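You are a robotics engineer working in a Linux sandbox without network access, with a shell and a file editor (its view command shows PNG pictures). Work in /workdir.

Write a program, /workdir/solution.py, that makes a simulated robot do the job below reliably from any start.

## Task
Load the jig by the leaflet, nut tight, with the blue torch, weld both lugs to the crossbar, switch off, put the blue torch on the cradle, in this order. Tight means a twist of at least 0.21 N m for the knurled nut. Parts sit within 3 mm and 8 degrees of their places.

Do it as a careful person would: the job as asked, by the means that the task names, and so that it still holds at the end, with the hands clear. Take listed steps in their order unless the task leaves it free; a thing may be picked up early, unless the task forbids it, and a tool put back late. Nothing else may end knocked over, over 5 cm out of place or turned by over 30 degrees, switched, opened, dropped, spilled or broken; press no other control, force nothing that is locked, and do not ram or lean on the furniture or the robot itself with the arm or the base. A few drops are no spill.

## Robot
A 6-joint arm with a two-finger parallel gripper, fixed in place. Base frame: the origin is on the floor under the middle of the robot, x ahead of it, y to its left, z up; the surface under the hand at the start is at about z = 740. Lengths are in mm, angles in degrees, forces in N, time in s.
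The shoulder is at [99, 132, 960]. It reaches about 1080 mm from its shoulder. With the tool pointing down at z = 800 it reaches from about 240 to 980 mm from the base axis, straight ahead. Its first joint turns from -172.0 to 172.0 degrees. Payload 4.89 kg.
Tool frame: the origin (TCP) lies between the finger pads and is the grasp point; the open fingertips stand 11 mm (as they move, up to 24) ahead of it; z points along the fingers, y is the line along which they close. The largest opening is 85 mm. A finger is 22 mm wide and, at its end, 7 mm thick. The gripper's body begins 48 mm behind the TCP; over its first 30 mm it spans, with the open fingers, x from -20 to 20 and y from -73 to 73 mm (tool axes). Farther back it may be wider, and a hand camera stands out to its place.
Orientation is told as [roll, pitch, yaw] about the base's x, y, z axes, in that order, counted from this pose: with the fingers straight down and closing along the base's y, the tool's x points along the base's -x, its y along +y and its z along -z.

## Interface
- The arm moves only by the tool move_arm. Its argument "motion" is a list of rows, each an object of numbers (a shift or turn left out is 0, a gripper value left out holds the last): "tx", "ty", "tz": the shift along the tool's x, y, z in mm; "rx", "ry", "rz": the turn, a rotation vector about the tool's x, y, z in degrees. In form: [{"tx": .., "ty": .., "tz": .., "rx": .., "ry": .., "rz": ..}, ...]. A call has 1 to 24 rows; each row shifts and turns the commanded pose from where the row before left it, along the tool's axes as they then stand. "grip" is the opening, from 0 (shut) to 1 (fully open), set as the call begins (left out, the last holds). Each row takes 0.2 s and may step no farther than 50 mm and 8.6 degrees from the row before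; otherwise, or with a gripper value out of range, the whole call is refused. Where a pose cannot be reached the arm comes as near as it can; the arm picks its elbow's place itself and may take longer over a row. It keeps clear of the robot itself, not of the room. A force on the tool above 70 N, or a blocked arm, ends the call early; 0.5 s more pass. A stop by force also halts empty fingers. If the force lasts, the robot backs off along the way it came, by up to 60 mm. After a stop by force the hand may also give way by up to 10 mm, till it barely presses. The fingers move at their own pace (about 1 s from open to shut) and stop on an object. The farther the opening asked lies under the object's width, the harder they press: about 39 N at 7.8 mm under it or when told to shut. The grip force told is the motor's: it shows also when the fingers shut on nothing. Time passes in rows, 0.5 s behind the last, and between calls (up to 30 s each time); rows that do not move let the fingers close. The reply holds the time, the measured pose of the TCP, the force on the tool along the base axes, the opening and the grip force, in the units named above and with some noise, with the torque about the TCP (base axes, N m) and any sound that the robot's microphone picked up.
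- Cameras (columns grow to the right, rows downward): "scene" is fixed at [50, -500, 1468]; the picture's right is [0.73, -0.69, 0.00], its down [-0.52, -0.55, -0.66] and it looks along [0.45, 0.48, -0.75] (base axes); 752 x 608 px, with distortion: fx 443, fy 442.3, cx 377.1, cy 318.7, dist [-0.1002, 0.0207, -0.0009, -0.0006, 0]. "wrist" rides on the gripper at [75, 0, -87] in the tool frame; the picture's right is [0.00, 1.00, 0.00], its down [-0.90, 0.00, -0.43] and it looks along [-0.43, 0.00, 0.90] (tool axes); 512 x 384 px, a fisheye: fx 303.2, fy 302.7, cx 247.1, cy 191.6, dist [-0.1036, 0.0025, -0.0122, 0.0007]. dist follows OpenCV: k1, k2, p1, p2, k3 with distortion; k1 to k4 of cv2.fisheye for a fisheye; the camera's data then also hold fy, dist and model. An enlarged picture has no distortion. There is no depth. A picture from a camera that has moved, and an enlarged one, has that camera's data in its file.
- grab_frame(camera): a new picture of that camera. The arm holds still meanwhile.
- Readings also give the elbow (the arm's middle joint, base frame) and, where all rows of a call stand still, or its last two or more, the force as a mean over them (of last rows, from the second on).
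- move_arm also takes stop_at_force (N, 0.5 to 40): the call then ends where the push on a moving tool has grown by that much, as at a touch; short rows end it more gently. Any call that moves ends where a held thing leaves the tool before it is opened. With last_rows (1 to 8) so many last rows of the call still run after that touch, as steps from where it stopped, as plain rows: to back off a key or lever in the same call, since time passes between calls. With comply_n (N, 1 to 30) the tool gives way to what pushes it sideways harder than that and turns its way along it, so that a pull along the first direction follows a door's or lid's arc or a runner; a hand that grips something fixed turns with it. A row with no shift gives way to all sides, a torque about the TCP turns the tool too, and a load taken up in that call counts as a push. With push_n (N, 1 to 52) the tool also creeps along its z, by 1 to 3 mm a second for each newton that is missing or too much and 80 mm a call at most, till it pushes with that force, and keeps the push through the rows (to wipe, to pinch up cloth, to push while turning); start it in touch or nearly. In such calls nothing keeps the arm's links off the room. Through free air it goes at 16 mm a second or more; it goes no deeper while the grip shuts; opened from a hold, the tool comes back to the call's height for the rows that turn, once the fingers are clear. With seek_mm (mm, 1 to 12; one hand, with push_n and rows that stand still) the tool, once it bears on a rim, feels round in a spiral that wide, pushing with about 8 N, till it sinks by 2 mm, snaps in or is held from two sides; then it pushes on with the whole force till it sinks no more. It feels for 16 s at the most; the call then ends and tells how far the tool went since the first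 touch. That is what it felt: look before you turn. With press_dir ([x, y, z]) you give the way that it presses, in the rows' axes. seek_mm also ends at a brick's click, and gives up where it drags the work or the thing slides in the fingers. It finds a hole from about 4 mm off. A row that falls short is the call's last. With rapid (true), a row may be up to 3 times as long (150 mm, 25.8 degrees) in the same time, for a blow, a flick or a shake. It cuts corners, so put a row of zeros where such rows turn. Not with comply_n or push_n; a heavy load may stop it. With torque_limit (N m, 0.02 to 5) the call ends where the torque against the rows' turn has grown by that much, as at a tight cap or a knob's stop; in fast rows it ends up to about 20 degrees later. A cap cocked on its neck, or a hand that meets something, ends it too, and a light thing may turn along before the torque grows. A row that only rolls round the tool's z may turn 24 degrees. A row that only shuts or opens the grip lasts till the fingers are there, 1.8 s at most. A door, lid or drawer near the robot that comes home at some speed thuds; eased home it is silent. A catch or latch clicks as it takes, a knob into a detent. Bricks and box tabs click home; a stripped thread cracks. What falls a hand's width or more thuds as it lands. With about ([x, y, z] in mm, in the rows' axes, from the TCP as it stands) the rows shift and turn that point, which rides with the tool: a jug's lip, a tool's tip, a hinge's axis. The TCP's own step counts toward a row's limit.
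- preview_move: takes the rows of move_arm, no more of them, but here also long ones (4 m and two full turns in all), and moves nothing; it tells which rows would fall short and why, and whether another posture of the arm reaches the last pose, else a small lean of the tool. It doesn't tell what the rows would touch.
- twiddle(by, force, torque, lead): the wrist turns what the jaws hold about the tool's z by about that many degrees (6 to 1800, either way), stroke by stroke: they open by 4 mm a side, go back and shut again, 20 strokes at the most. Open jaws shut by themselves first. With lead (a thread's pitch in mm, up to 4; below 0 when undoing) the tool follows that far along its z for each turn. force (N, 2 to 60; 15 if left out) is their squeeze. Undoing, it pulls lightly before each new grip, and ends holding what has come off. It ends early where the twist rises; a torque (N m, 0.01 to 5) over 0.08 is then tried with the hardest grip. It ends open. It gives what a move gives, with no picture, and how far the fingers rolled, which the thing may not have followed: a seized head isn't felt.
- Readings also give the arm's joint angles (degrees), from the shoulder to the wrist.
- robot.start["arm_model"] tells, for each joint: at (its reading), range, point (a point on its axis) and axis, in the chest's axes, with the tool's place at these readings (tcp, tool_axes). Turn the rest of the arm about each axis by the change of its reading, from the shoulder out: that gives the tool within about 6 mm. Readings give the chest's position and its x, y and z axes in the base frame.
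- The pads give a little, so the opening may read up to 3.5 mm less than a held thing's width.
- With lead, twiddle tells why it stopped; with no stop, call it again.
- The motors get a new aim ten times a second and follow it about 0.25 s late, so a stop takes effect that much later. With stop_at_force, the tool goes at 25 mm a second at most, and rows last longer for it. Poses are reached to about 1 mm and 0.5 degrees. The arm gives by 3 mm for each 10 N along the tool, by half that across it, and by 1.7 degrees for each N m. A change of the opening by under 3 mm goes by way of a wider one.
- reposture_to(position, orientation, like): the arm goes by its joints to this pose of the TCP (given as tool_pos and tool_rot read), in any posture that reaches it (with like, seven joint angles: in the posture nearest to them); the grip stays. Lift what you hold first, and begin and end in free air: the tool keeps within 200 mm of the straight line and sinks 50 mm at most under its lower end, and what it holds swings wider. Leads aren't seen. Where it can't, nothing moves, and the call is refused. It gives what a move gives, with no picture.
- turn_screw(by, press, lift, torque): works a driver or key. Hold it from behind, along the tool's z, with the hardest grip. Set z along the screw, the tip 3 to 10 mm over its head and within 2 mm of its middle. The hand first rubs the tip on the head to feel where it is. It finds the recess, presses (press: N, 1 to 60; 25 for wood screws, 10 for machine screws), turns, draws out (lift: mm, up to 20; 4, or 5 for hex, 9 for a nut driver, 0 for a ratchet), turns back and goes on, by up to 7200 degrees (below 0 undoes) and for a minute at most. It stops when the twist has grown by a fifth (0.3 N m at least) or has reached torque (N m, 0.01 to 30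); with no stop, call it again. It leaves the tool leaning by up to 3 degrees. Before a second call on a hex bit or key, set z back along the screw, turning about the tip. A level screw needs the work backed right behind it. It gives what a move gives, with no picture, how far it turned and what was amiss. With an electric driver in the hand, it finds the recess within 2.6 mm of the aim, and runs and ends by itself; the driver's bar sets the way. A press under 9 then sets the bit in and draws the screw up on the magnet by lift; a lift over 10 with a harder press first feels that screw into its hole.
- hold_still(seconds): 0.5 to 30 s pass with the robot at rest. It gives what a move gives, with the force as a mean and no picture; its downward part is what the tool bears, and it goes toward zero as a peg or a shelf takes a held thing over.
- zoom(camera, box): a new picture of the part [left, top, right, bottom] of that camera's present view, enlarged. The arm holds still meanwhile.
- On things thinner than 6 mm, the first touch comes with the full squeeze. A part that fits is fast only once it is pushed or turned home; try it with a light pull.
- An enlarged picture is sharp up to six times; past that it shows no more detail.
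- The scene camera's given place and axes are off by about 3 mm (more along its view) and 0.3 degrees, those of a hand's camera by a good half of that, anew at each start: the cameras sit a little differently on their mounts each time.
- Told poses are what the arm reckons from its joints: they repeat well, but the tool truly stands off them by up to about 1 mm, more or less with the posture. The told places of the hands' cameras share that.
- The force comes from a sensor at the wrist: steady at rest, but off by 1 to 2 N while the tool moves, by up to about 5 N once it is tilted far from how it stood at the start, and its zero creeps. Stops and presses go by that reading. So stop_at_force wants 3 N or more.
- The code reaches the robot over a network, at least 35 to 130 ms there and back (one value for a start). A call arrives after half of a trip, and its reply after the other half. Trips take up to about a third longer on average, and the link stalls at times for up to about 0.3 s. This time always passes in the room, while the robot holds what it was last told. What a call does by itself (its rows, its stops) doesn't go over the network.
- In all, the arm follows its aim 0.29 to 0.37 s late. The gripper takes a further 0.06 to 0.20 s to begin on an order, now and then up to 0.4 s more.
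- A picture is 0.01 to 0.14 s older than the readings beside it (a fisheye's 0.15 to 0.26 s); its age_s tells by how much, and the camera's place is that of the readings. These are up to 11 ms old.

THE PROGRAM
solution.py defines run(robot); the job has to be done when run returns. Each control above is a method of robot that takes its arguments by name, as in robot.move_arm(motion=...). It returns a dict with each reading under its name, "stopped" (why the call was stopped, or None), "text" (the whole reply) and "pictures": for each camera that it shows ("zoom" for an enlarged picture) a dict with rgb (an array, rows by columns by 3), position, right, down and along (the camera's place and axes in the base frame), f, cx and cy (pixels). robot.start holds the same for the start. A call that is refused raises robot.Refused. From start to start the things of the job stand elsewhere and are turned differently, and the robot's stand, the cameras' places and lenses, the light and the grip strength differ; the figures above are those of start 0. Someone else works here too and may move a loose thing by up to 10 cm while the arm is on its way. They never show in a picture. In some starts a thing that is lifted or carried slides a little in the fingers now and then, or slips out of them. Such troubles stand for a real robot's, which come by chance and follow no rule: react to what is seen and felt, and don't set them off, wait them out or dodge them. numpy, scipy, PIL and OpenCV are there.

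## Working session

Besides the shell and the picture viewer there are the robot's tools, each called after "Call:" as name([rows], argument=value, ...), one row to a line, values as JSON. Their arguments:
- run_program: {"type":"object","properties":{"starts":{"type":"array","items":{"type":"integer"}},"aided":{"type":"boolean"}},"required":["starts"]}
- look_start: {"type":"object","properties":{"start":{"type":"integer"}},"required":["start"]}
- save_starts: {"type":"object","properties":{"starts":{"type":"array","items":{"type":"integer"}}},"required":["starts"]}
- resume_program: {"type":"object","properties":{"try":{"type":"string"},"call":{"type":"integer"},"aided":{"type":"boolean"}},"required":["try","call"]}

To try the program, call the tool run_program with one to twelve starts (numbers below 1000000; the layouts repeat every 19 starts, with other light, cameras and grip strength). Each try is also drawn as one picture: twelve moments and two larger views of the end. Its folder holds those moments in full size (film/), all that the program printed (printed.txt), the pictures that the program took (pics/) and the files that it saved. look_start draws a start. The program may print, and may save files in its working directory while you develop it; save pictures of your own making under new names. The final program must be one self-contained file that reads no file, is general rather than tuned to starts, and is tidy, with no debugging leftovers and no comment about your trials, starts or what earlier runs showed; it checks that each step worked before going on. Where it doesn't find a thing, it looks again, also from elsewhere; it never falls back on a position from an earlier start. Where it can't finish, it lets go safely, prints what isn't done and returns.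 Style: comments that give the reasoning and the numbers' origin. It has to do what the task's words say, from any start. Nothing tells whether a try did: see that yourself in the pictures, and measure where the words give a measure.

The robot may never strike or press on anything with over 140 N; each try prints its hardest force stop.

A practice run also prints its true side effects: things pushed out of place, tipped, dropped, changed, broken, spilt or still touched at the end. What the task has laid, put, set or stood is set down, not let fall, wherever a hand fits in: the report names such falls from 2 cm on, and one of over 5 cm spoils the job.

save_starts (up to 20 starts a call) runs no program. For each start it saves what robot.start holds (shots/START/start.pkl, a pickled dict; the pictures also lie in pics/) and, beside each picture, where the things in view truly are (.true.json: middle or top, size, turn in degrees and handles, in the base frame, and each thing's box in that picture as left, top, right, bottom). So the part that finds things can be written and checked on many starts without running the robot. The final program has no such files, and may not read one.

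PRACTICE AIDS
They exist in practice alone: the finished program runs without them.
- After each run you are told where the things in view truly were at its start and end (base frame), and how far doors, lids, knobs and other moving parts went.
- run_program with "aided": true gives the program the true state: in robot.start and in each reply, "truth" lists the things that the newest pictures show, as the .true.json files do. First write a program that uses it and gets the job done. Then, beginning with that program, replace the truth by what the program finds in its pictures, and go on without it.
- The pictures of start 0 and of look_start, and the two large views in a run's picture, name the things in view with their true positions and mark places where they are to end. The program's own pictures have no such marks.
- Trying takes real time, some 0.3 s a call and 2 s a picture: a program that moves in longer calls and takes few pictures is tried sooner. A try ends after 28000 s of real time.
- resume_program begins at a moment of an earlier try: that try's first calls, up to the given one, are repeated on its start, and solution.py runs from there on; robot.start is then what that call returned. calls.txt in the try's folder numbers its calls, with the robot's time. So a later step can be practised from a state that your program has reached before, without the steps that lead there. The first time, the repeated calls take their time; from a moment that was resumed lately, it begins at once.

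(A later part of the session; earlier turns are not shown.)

Call:
run_program(starts=[128,125,1002,1006,1024,1019,1034,1029])

```text
start 128: the program ran to its end; ended at 1094 s after 459 calls; force stops 0; side effects: none; picture: runs/036_start128/film.png
truly, at the start (base frame, mm): crossbar middle [635.0, -190.0, 760.0], turned -133.0 degrees; locating pin middle [645.0, 1.0, 777.0], turned 45.0 degrees; pivot bush middle [858.0, -11.0, 765.0], turned -36.0 degrees; copper spacer middle [286.0, -648.0, 750.0], turned 169.0 degrees; lug plate middle [252.0, -502.0, 763.0], turned -151.0 degrees; locating pin middle [732.0, -391.0, 751.0], turned 40.0 degrees; pivot bush middle [775.0, -281.0, 765.0], turned -89.0 degrees; copper spacer middle [422.0, -340.0, 750.0], turned 86.0 degrees; lug plate middle [182.0, -541.0, 763.0], turned -151.0 degrees; clamp strap middle [795.0, -166.0, 764.0], turned -135.0 degrees; knurled nut middle [871.0, -166.0, 751.0], turned -66.0 degrees; blue torch middle [478.0, -667.0, 807.0], turned -135.0 degrees; cradle top [460.0, -686.0, 819.0], turned -135.0 degrees; blue lug board middle [272.0, -491.0, 752.0], turned -151.0 degrees; red torch button middle [492.0, -653.0, 856.0], slid to -0.0 (shut 0.0, open 4.0)
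truly, at the end (base frame, mm): crossbar middle [544.0, -303.0, 782.0], turned -135.0 degrees; locating pin middle [484.0, -244.0, 779.0], turned -29.0 degrees; pivot bush middle [604.0, -364.0, 787.0], turned -52.0 degrees; copper spacer middle [546.0, -367.0, 766.0], turned -146.0 degrees; lug plate middle [482.0, -303.0, 780.0], turned -135.0 degrees; locating pin middle [604.0, -364.0, 779.0], turned 30.0 degrees; pivot bush middle [484.0, -244.0, 787.0], turned -104.0 degrees; copper spacer middle [482.0, -303.0, 766.0], turned 11.0 degrees; lug plate middle [546.0, -367.0, 780.0], turned -135.0 degrees; clamp strap middle [571.0, -277.0, 807.0], turned 45.0 degrees; knurled nut middle [571.0, -277.0, 820.0], turned -119.0 degrees; blue torch middle [479.0, -668.0, 807.0], turned -135.0 degrees; cradle top [460.0, -686.0, 819.0], turned -135.0 degrees; red torch button middle [493.0, -654.0, 856.0], slid to -0.0 (shut 0.0, open 4.0); blue lug board middle [272.0, -491.0, 752.0], turned -151.0 degrees
truly, parts that move: red torch button slides from 0 (shut) to 4 (open) mm: -0 at the start, -0 to 4 on the way, -0 at the end
Once more: the pin has shifted too far in the fingers
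Once more: the spacer has been moved
The job is done.

start 125: the program ran to its end; ended at 878 s after 381 calls; force stops 0; side effects: none; picture: runs/036_start125/film.png
truly, at the start (base frame, mm): crossbar middle [488.0, -193.0, 760.0], turned -133.0 degrees; locating pin middle [578.0, -66.0, 789.0], turned -141.0 degrees; pivot bush middle [714.0, -10.0, 777.0], turned 105.0 degrees; copper spacer middle [386.0, -438.0, 750.0], turned -129.0 degrees; lug plate middle [122.0, -478.0, 763.0], turned -131.0 degrees; locating pin middle [677.0, -296.0, 777.0], turned 119.0 degrees; pivot bush middle [346.0, -155.0, 765.0], turned 66.0 degrees; copper spacer middle [295.0, -453.0, 750.0], turned -128.0 degrees; lug plate middle [69.0, -538.0, 763.0], turned -131.0 degrees; clamp strap middle [699.0, -116.0, 764.0], turned -123.0 degrees; knurled nut middle [764.0, -215.0, 748.0], turned 40.0 degrees; blue torch middle [337.0, -667.0, 807.0], turned -135.0 degrees; cradle top [318.0, -686.0, 819.0], turned -135.0 degrees; blue lug board middle [137.0, -461.0, 752.0], turned -131.0 degrees; red torch button middle [351.0, -653.0, 856.0], slid to -0.0 (shut 0.0, open 4.0)
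truly, at the end (base frame, mm): crossbar middle [402.0, -303.0, 782.0], turned -135.0 degrees; locating pin middle [463.0, -364.0, 779.0], turned -171.0 degrees; pivot bush middle [462.0, -364.0, 787.0], turned 106.0 degrees; copper spacer middle [341.0, -302.0, 766.0], turned 51.0 degrees; lug plate middle [340.0, -303.0, 780.0], turned -135.0 degrees; locating pin middle [342.0, -244.0, 779.0], turned 59.0 degrees; pivot bush middle [342.0, -244.0, 787.0], turned 50.0 degrees; copper spacer middle [404.0, -366.0, 766.0], turned -113.0 degrees; lug plate middle [404.0, -367.0, 780.0], turned -135.0 degrees; clamp strap middle [429.0, -277.0, 807.0], turned -135.0 degrees; knurled nut middle [430.0, -277.0, 820.0], turned 71.0 degrees; blue torch middle [337.0, -667.0, 807.0], turned -135.0 degrees; cradle top [318.0, -686.0, 819.0], turned -135.0 degrees; red torch button middle [351.0, -654.0, 856.0], slid to -0.0 (shut 0.0, open 4.0); blue lug board middle [137.0, -461.0, 752.0], turned -131.0 degrees
truly, parts that move: red torch button slides from 0 (shut) to 4 (open) mm: -0 at the start, -0 to 4 on the way, -0 at the end
The job is done.

start 1002: the program ran to its end; ended at 1018 s after 403 calls; force stops 0; side effects: none; picture: runs/036_start1002/film.png
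truly, at the start (base frame, mm): crossbar middle [635.0, -190.0, 760.0], turned -133.0 degrees; locating pin middle [645.0, 2.0, 777.0], turned 45.0 degrees; pivot bush middle [858.0, -11.0, 765.0], turned -36.0 degrees; copper spacer middle [286.0, -648.0, 750.0], turned 170.0 degrees; lug plate middle [252.0, -502.0, 763.0], turned -151.0 degrees; locating pin middle [732.0, -391.0, 751.0], turned 40.0 degrees; pivot bush middle [775.0, -281.0, 765.0], turned -89.0 degrees; copper spacer middle [422.0, -340.0, 750.0], turned 86.0 degrees; lug plate middle [182.0, -541.0, 763.0], turned -151.0 degrees; clamp strap middle [796.0, -166.0, 764.0], turned -135.0 degrees; knurled nut middle [871.0, -165.0, 751.0], turned -66.0 degrees; blue torch middle [479.0, -667.0, 807.0], turned -135.0 degrees; cradle top [460.0, -686.0, 819.0], turned -135.0 degrees; blue pin board middle [764.0, -85.0, 754.0], turned -135.0 degrees
truly, at the end (base frame, mm): crossbar middle [544.0, -303.0, 782.0], turned -135.0 degrees; locating pin middle [484.0, -244.0, 779.0], turned -30.0 degrees; pivot bush middle [604.0, -364.0, 787.0], turned -51.0 degrees; lug plate middle [482.0, -303.0, 780.0], turned -135.0 degrees; locating pin middle [604.0, -364.0, 779.0], turned 46.0 degrees; pivot bush middle [484.0, -243.0, 787.0], turned -105.0 degrees; lug plate middle [546.0, -367.0, 780.0], turned -135.0 degrees; clamp strap middle [572.0, -277.0, 807.0], turned 45.0 degrees; knurled nut middle [571.0, -277.0, 820.0], turned -88.0 degrees; blue torch middle [479.0, -667.0, 807.0], turned -135.0 degrees; cradle top [460.0, -686.0, 819.0], turned -135.0 degrees; red torch button middle [493.0, -653.0, 856.0], slid to -0.0 (shut 0.0, open 4.0); blue lug board middle [272.0, -491.0, 752.0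], turned -151.0 degrees
truly, parts that move: red torch button slides from 0 (shut) to 4 (open) mm: -0 at the start, -0 to 4 on the way, -0 at the end
The job is done.

start 1006: the program ran to its end; ended at 860 s after 382 calls; force stops 0; side effects: none; picture: runs/036_start1006/film.png
truly, at the start (base frame, mm): crossbar middle [623.0, -281.0, 760.0], turned -133.0 degrees; locating pin middle [649.0, 16.0, 777.0], turned 76.0 degrees; pivot bush middle [642.0, -452.0, 765.0], turned -110.0 degrees; copper spacer middle [356.0, -590.0, 750.0], turned -126.0 degrees; lug plate middle [153.0, -580.0, 763.0], turned -142.0 degrees; locating pin middle [861.0, -101.0, 777.0], turned 41.0 degrees; pivot bush middle [806.0, -301.0, 765.0], turned -177.0 degrees; copper spacer middle [262.0, -594.0, 750.0], turned -144.0 degrees; lug plate middle [89.0, -629.0, 763.0], turned -142.0 degrees; clamp strap middle [711.0, -208.0, 764.0], turned -138.0 degrees; knurled nut middle [691.0, -153.0, 760.0], turned 8.0 degrees; blue torch middle [408.0, -738.0, 807.0], turned -135.0 degrees; cradle top [389.0, -756.0, 819.0], turned -135.0 degrees; blue lug board middle [171.0, -566.0, 752.0], turned -142.0 degrees; red torch button middle [422.0, -724.0, 856.0], slid to -0.0 (shut 0.0, open 4.0)
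truly, at the end (base frame, mm): crossbar middle [474.0, -374.0, 782.0], turned -135.0 degrees; locating pin middle [414.0, -314.0, 779.0], turned -14.0 degrees; pivot bush middle [414.0, -314.0, 787.0], turned -110.0 degrees; lug plate middle [411.0, -374.0, 780.0], turned -135.0 degrees; locating pin middle [534.0, -434.0, 779.0], turned 11.0 degrees; pivot bush middle [534.0, -434.0, 787.0], turned -176.0 degrees; lug plate middle [475.0, -438.0, 780.0], turned -135.0 degrees; clamp strap middle [501.0, -349.0, 807.0], turned -135.0 degrees; knurled nut middle [501.0, -348.0, 820.0], turned 54.0 degrees; blue torch middle [408.0, -738.0, 807.0], turned -135.0 degrees; cradle top [389.0, -756.0, 819.0], turned -135.0 degrees; red torch button middle [422.0, -724.0, 856.0], slid to -0.0 (shut 0.0, open 4.0); blue lug board middle [171.0, -566.0, 752.0], turned -142.0 degrees
truly, parts that move: red torch button slides from 0 (shut) to 4 (open) mm: -0 at the start, -0 to 4 on the way, -0 at the end
The job is done.

start 1024: the program ran to its end; ended at 898 s after 401 calls; force stops 0; side effects: none; picture: runs/036_start1024/film.png
truly, at the start (base frame, mm): crossbar middle [525.0, -350.0, 760.0], turned -137.0 degrees; locating pin middle [362.0, -463.0, 793.0], turned 98.0 degrees; pivot bush middle [616.0, -371.0, 765.0], turned 50.0 degrees; copper spacer middle [448.0, -832.0, 750.0], turned 62.0 degrees; lug plate middle [187.0, -710.0, 763.0], turned -142.0 degrees; locating pin middle [613.0, -505.0, 777.0], turned 157.0 degrees; pivot bush middle [796.0, -222.0, 765.0], turned -33.0 degrees; copper spacer middle [74.0, -783.0, 750.0], turned -137.0 degrees; lug plate middle [124.0, -759.0, 763.0], turned -142.0 degrees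; clamp strap middle [690.0, -343.0, 764.0], turned -135.0 degrees; knurled nut middle [829.0, -275.0, 748.0], turned -69.0 degrees; blue torch middle [373.0, -844.0, 807.0], turned -135.0 degrees; cradle top [354.0, -863.0, 819.0], turned -135.0 degrees
truly, at the end (base frame, mm): crossbar middle [438.0, -480.0, 782.0], turned -135.0 degrees; locating pin middle [378.0, -421.0, 779.0], turned 68.0 degrees; pivot bush middle [378.0, -420.0, 787.0], turned 95.0 degrees; lug plate middle [376.0, -480.0, 780.0], turned -135.0 degrees; locating pin middle [499.0, -540.0, 779.0], turned 157.0 degrees; pivot bush middle [499.0, -540.0, 787.0], turned -33.0 degrees; lug plate middle [439.0, -543.0, 780.0], turned -135.0 degrees; clamp strap middle [465.0, -455.0, 807.0], turned -135.0 degrees; knurled nut middle [465.0, -454.0, 820.0], turned -14.0 degrees; blue torch middle [373.0, -844.0, 807.0], turned -135.0 degrees; cradle top [354.0, -863.0, 819.0], turned -135.0 degrees; red torch button middle [387.0, -830.0, 856.0], slid to -0.0 (shut 0.0, open 4.0); blue lug board middle [206.0, -696.0, 752.0], turned -142.0 degrees
truly, parts that move: red torch button slides from 0 (shut) to 4 (open) mm: -0 at the start, -0 to 4 on the way, -0 at the end
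The job is done.

start 1019: the program ran to its end; ended at 914 s after 383 calls; force stops 0; side effects: none; picture: runs/036_start1019/film.png
truly, at the start (base frame, mm): crossbar middle [562.0, 269.0, 760.0], turned -95.0 degrees; locating pin middle [490.0, 470.0, 789.0], turned 30.0 degrees; pivot bush middle [736.0, 290.0, 765.0], turned -14.0 degrees; copper spacer middle [765.0, -70.0, 750.0], turned 164.0 degrees; lug plate middle [625.0, -247.0, 763.0], turned -72.0 degrees; locating pin middle [625.0, 555.0, 777.0], turned 164.0 degrees; pivot bush middle [765.0, 444.0, 765.0], turned 54.0 degrees; copper spacer middle [871.0, -185.0, 750.0], turned -5.0 degrees; lug plate middle [650.0, -323.0, 763.0], turned -72.0 degrees; clamp strap middle [682.0, 412.0, 764.0], turned -86.0 degrees; knurled nut middle [780.0, 366.0, 748.0], turned 48.0 degrees; blue torch middle [810.0, -184.0, 807.0], turned -90.0 degrees; cradle top [810.0, -210.0, 819.0], turned -90.0 degrees; blue pin board middle [600.0, 442.0, 754.0], turned -86.0 degrees
truly, at the end (base frame, mm): crossbar middle [599.0, 120.0, 782.0], turned -90.0 degrees; locating pin middle [515.0, 120.0, 779.0], turned -30.0 degrees; pivot bush middle [514.0, 120.0, 787.0], turned -44.0 degrees; lug plate middle [555.0, 76.0, 780.0], turned -90.0 degrees; locating pin middle [685.0, 120.0, 779.0], turned 134.0 degrees; pivot bush middle [684.0, 120.0, 787.0], turned 23.0 degrees; copper spacer middle [645.0, 76.0, 766.0], turned -109.0 degrees; lug plate middle [645.0, 76.0, 780.0], turned -90.0 degrees; clamp strap middle [600.0, 159.0, 807.0], turned 90.0 degrees; knurled nut middle [600.0, 158.0, 820.0], turned -104.0 degrees; blue torch middle [810.0, -183.0, 807.0], turned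 -89.0 degrees; cradle top [810.0, -210.0, 819.0], turned -90.0 degrees; red torch button middle [810.0, -164.0, 856.0], slid to -0.0 (shut 0.0, open 4.0); blue lug board middle [618.0, -225.0, 752.0], turned -72.0 degrees
truly, parts that move: red torch button slides from 0 (shut) to 4 (open) mm: -0 at the start, -0 to 4 on the way, -0 at the end
The job is done.

start 1034: the program ran to its end; ended at 958 s after 423 calls; force stops 0; side effects: none; picture: runs/036_start1034/film.png
truly, at the start (base frame, mm): crossbar middle [693.0, 289.0, 760.0], turned -95.0 degrees; locating pin middle [659.0, 149.0, 793.0], turned -14.0 degrees; pivot bush middle [503.0, 444.0, 777.0], turned -177.0 degrees; copper spacer middle [602.0, -56.0, 750.0], turned 36.0 degrees; lug plate middle [541.0, -149.0, 763.0], turned -91.0 degrees; locating pin middle [451.0, 356.0, 777.0], turned -78.0 degrees; pivot bush middle [551.0, 494.0, 777.0], turned -2.0 degrees; copper spacer middle [634.0, -213.0, 750.0], turned 35.0 degrees; lug plate middle [540.0, -229.0, 763.0], turned -91.0 degrees; clamp strap middle [696.0, 428.0, 764.0], turned -84.0 degrees; knurled nut middle [722.0, 554.0, 760.0], turned -67.0 degrees; blue torch middle [810.0, -184.0, 807.0], turned -90.0 degrees; cradle top [810.0, -210.0, 819.0], turned -90.0 degrees; red torch button middle [810.0, -164.0, 856.0], slid to -0.0 (shut 0.0, open 4.0); blue lug board middle [541.0, -126.0, 752.0], turned -91.0 degrees
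truly, at the end (base frame, mm): crossbar middle [599.0, 120.0, 782.0], turned -90.0 degrees; locating pin middle [515.0, 120.0, 779.0], turned -20.0 degrees; pivot bush middle [515.0, 120.0, 787.0], turned 159.0 degrees; copper spacer middle [555.0, 77.0, 766.0], turned -55.0 degrees; lug plate middle [555.0, 76.0, 780.0], turned -89.0 degrees; locating pin middle [685.0, 120.0, 779.0], turned -108.0 degrees; pivot bush middle [684.0, 120.0, 787.0], turned -31.0 degrees; copper spacer middle [645.0, 77.0, 766.0], turned 65.0 degrees; lug plate middle [645.0, 76.0, 780.0], turned -90.0 degrees; clamp strap middle [600.0, 159.0, 807.0], turned 90.0 degrees; knurled nut middle [600.0, 158.0, 820.0], turned -159.0 degrees; blue torch middle [810.0, -185.0, 807.0], turned -90.0 degrees; cradle top [810.0, -210.0, 819.0], turned -90.0 degrees; blue lug board middle [541.0, -126.0, 752.0], turned -91.0 degrees; red torch button middle [810.0, -165.0, 856.0], slid to -0.0 (shut 0.0, open 4.0)
truly, parts that move: red torch button slides from 0 (shut) to 4 (open) mm: -0 at the start, -0 to 4 on the way, -0 at the end
Once more: the pin slipped out of the fingers
The job is done.

start 1029: the program ran to its end; ended at 956 s after 416 calls; force stops 0; side effects: none; picture: runs/036_start1029/film.png
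truly, at the start (base frame, mm): crossbar middle [544.0, -173.0, 760.0], turned -137.0 degrees; locating pin middle [695.0, -320.0, 777.0], turned 91.0 degrees; pivot bush middle [631.0, 20.0, 750.0], turned -136.0 degrees; copper spacer middle [144.0, -477.0, 756.0], turned 18.0 degrees; lug plate middle [226.0, -503.0, 763.0], turned -160.0 degrees; locating pin middle [508.0, -327.0, 793.0], turned -16.0 degrees; pivot bush middle [849.0, -83.0, 765.0], turned -36.0 degrees; copper spacer middle [324.0, -304.0, 750.0], turned -164.0 degrees; lug plate middle [151.0, -531.0, 763.0], turned -160.0 degrees; clamp strap middle [736.0, -202.0, 764.0], turned -138.0 degrees; knurled nut middle [827.0, -224.0, 748.0], turned -122.0 degrees; blue torch middle [408.0, -667.0, 807.0], turned -135.0 degrees; cradle top [389.0, -686.0, 819.0], turned -135.0 degrees; blue lug board middle [248.0, -495.0, 752.0], turned -160.0 degrees; red torch button middle [422.0, -653.0, 856.0], slid to -0.0 (shut 0.0, open 4.0); blue torch lead middle [264.0, -866.0, 764.0]
truly, at the end (base frame, mm): crossbar middle [474.0, -303.0, 782.0], turned -135.0 degrees; locating pin middle [534.0, -364.0, 779.0], turned 106.0 degrees; pivot bush middle [414.0, -243.0, 787.0], turned 140.0 degrees; copper spacer middle [475.0, -366.0, 766.0], turned -51.0 degrees; lug plate middle [411.0, -303.0, 780.0], turned -135.0 degrees; locating pin middle [414.0, -244.0, 779.0], turned -76.0 degrees; pivot bush middle [535.0, -363.0, 787.0], turned -120.0 degrees; copper spacer middle [412.0, -302.0, 766.0], turned 16.0 degrees; lug plate middle [475.0, -366.0, 780.0], turned -135.0 degrees; clamp strap middle [500.0, -278.0, 807.0], turned -135.0 degrees; knurled nut middle [501.0, -277.0, 820.0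], turned -65.0 degrees; blue torch middle [408.0, -667.0, 807.0], turned -135.0 degrees; cradle top [389.0, -686.0, 819.0], turned -135.0 degrees; red torch button middle [422.0, -653.0, 856.0], slid to -0.0 (shut 0.0, open 4.0); blue lug board middle [248.0, -495.0, 752.0], turned -160.0 degrees
truly, parts that move: red torch button slides from 0 (shut) to 4 (open) mm: -0 at the start, -0 to 4 on the way, -0 at the end
Once more: the bush slipped out of the fingers
The job is done.
```

```bash
cd /workdir; cat /tmp/v1.py; python3 /tmp/v1.py 036
```

```text
import sys,glob
from PIL import Image,ImageDraw
run=sys.argv[1]
fs=sorted(glob.glob('/workdir/runs/%s_*'%run))
def zooms(f): return sorted(glob.glob(f+'/pics/*_zoom.png'),key=lambda g:int(g.split('/')[-1].split('_')[0]))
W=Image.new('RGB',(1600,160*len(fs)))
for i,f in enumerate(fs):
    for k,g in enumerate(zooms(f)[-13:-3]):
        im=Image.open(g).convert('RGB').resize((160,160)); ImageDraw.Draw(im).text((2,2),f[-3:],fill='yellow'); W.paste(im,(160*k,160*i))
W.save('/tmp/a.png')
W=Image.new('RGB',(1600,250*((len(fs)+1)//2)))
for i,f in enumerate(fs):
    film=sorted(glob.glob(f+'/film/*.png'))
    for k,g in enumerate((film[0],film[-1])):
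        im=Image.open(g).convert('RGB').resize((400,250)); ImageDraw.Draw(im).text((2,2),f[-3:],fill='yellow'); W.paste(im,(800*(i%2)+400*k,250*(i//2)))
W.save('/tmp/b.png')
```

View /tmp/a.png

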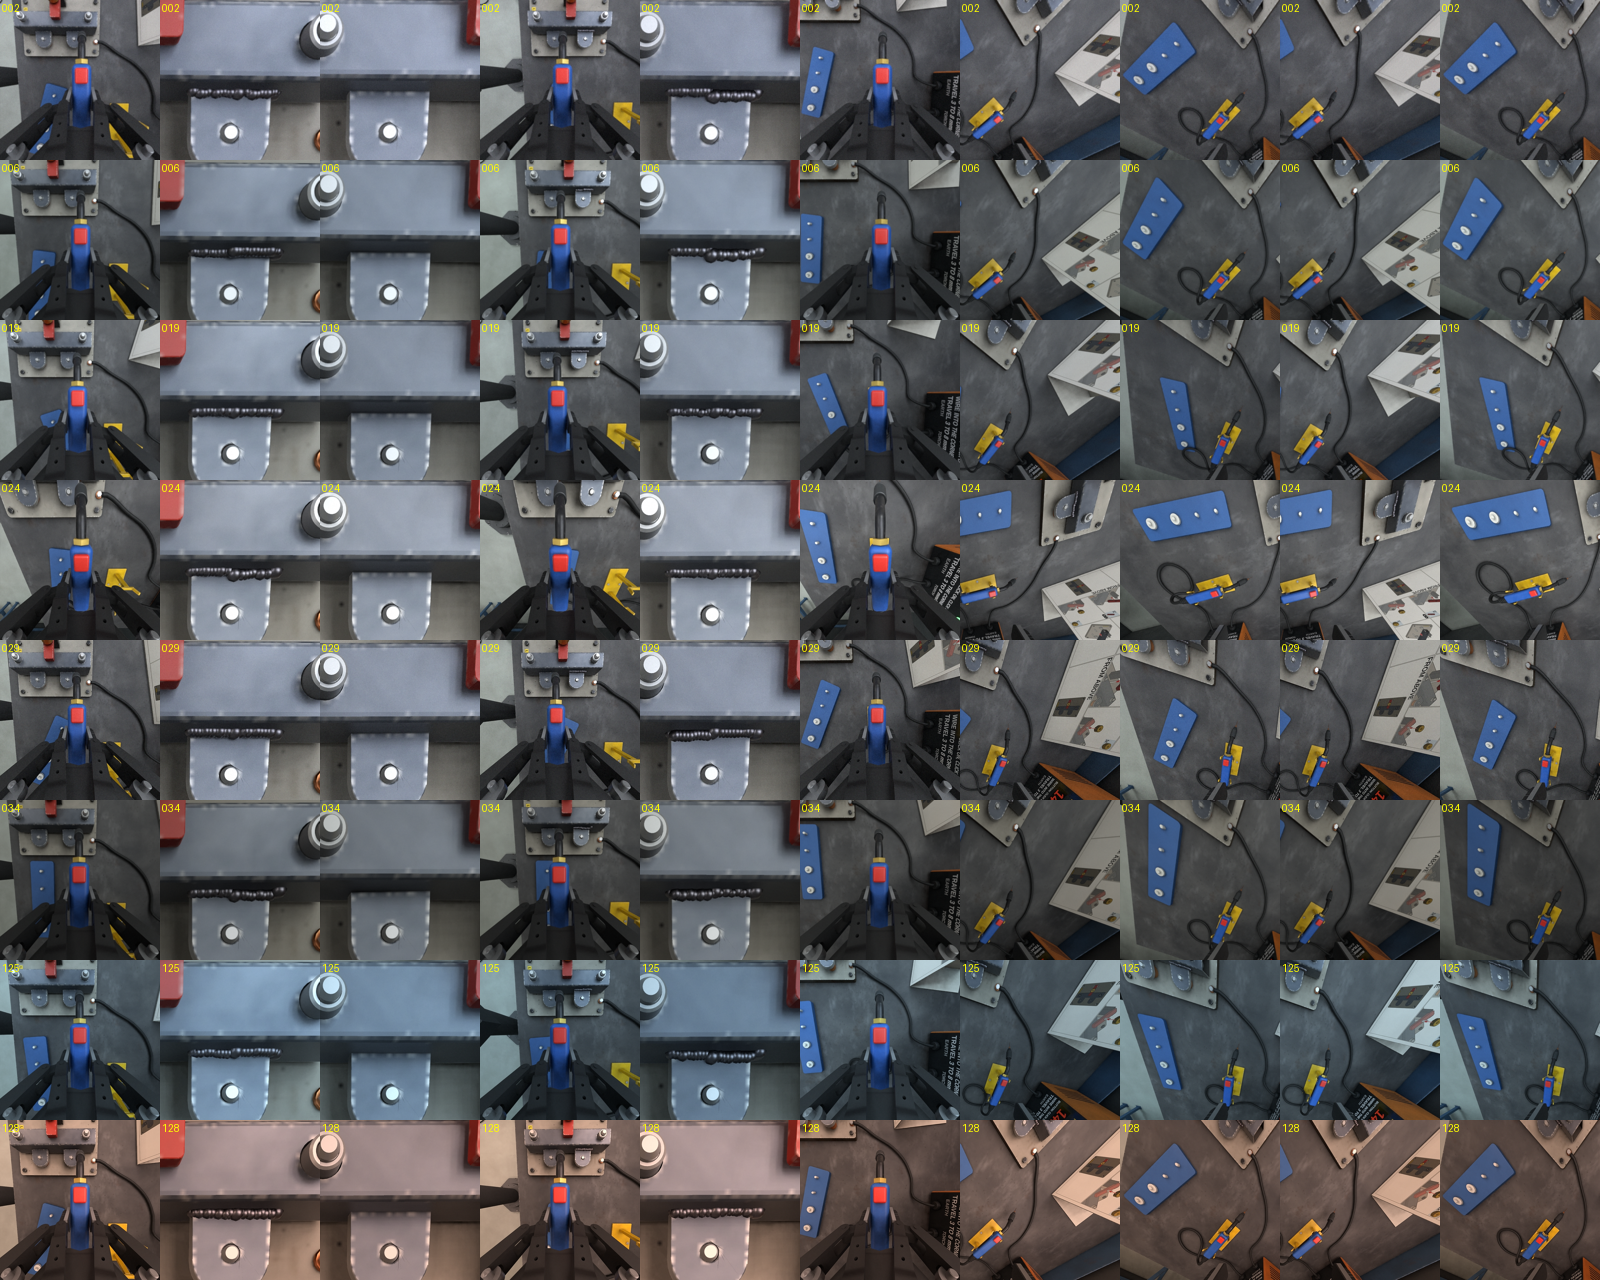

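```bash
cd /workdir; cmp solution.py dev/solution_034.py && echo same
```

```text
same
```

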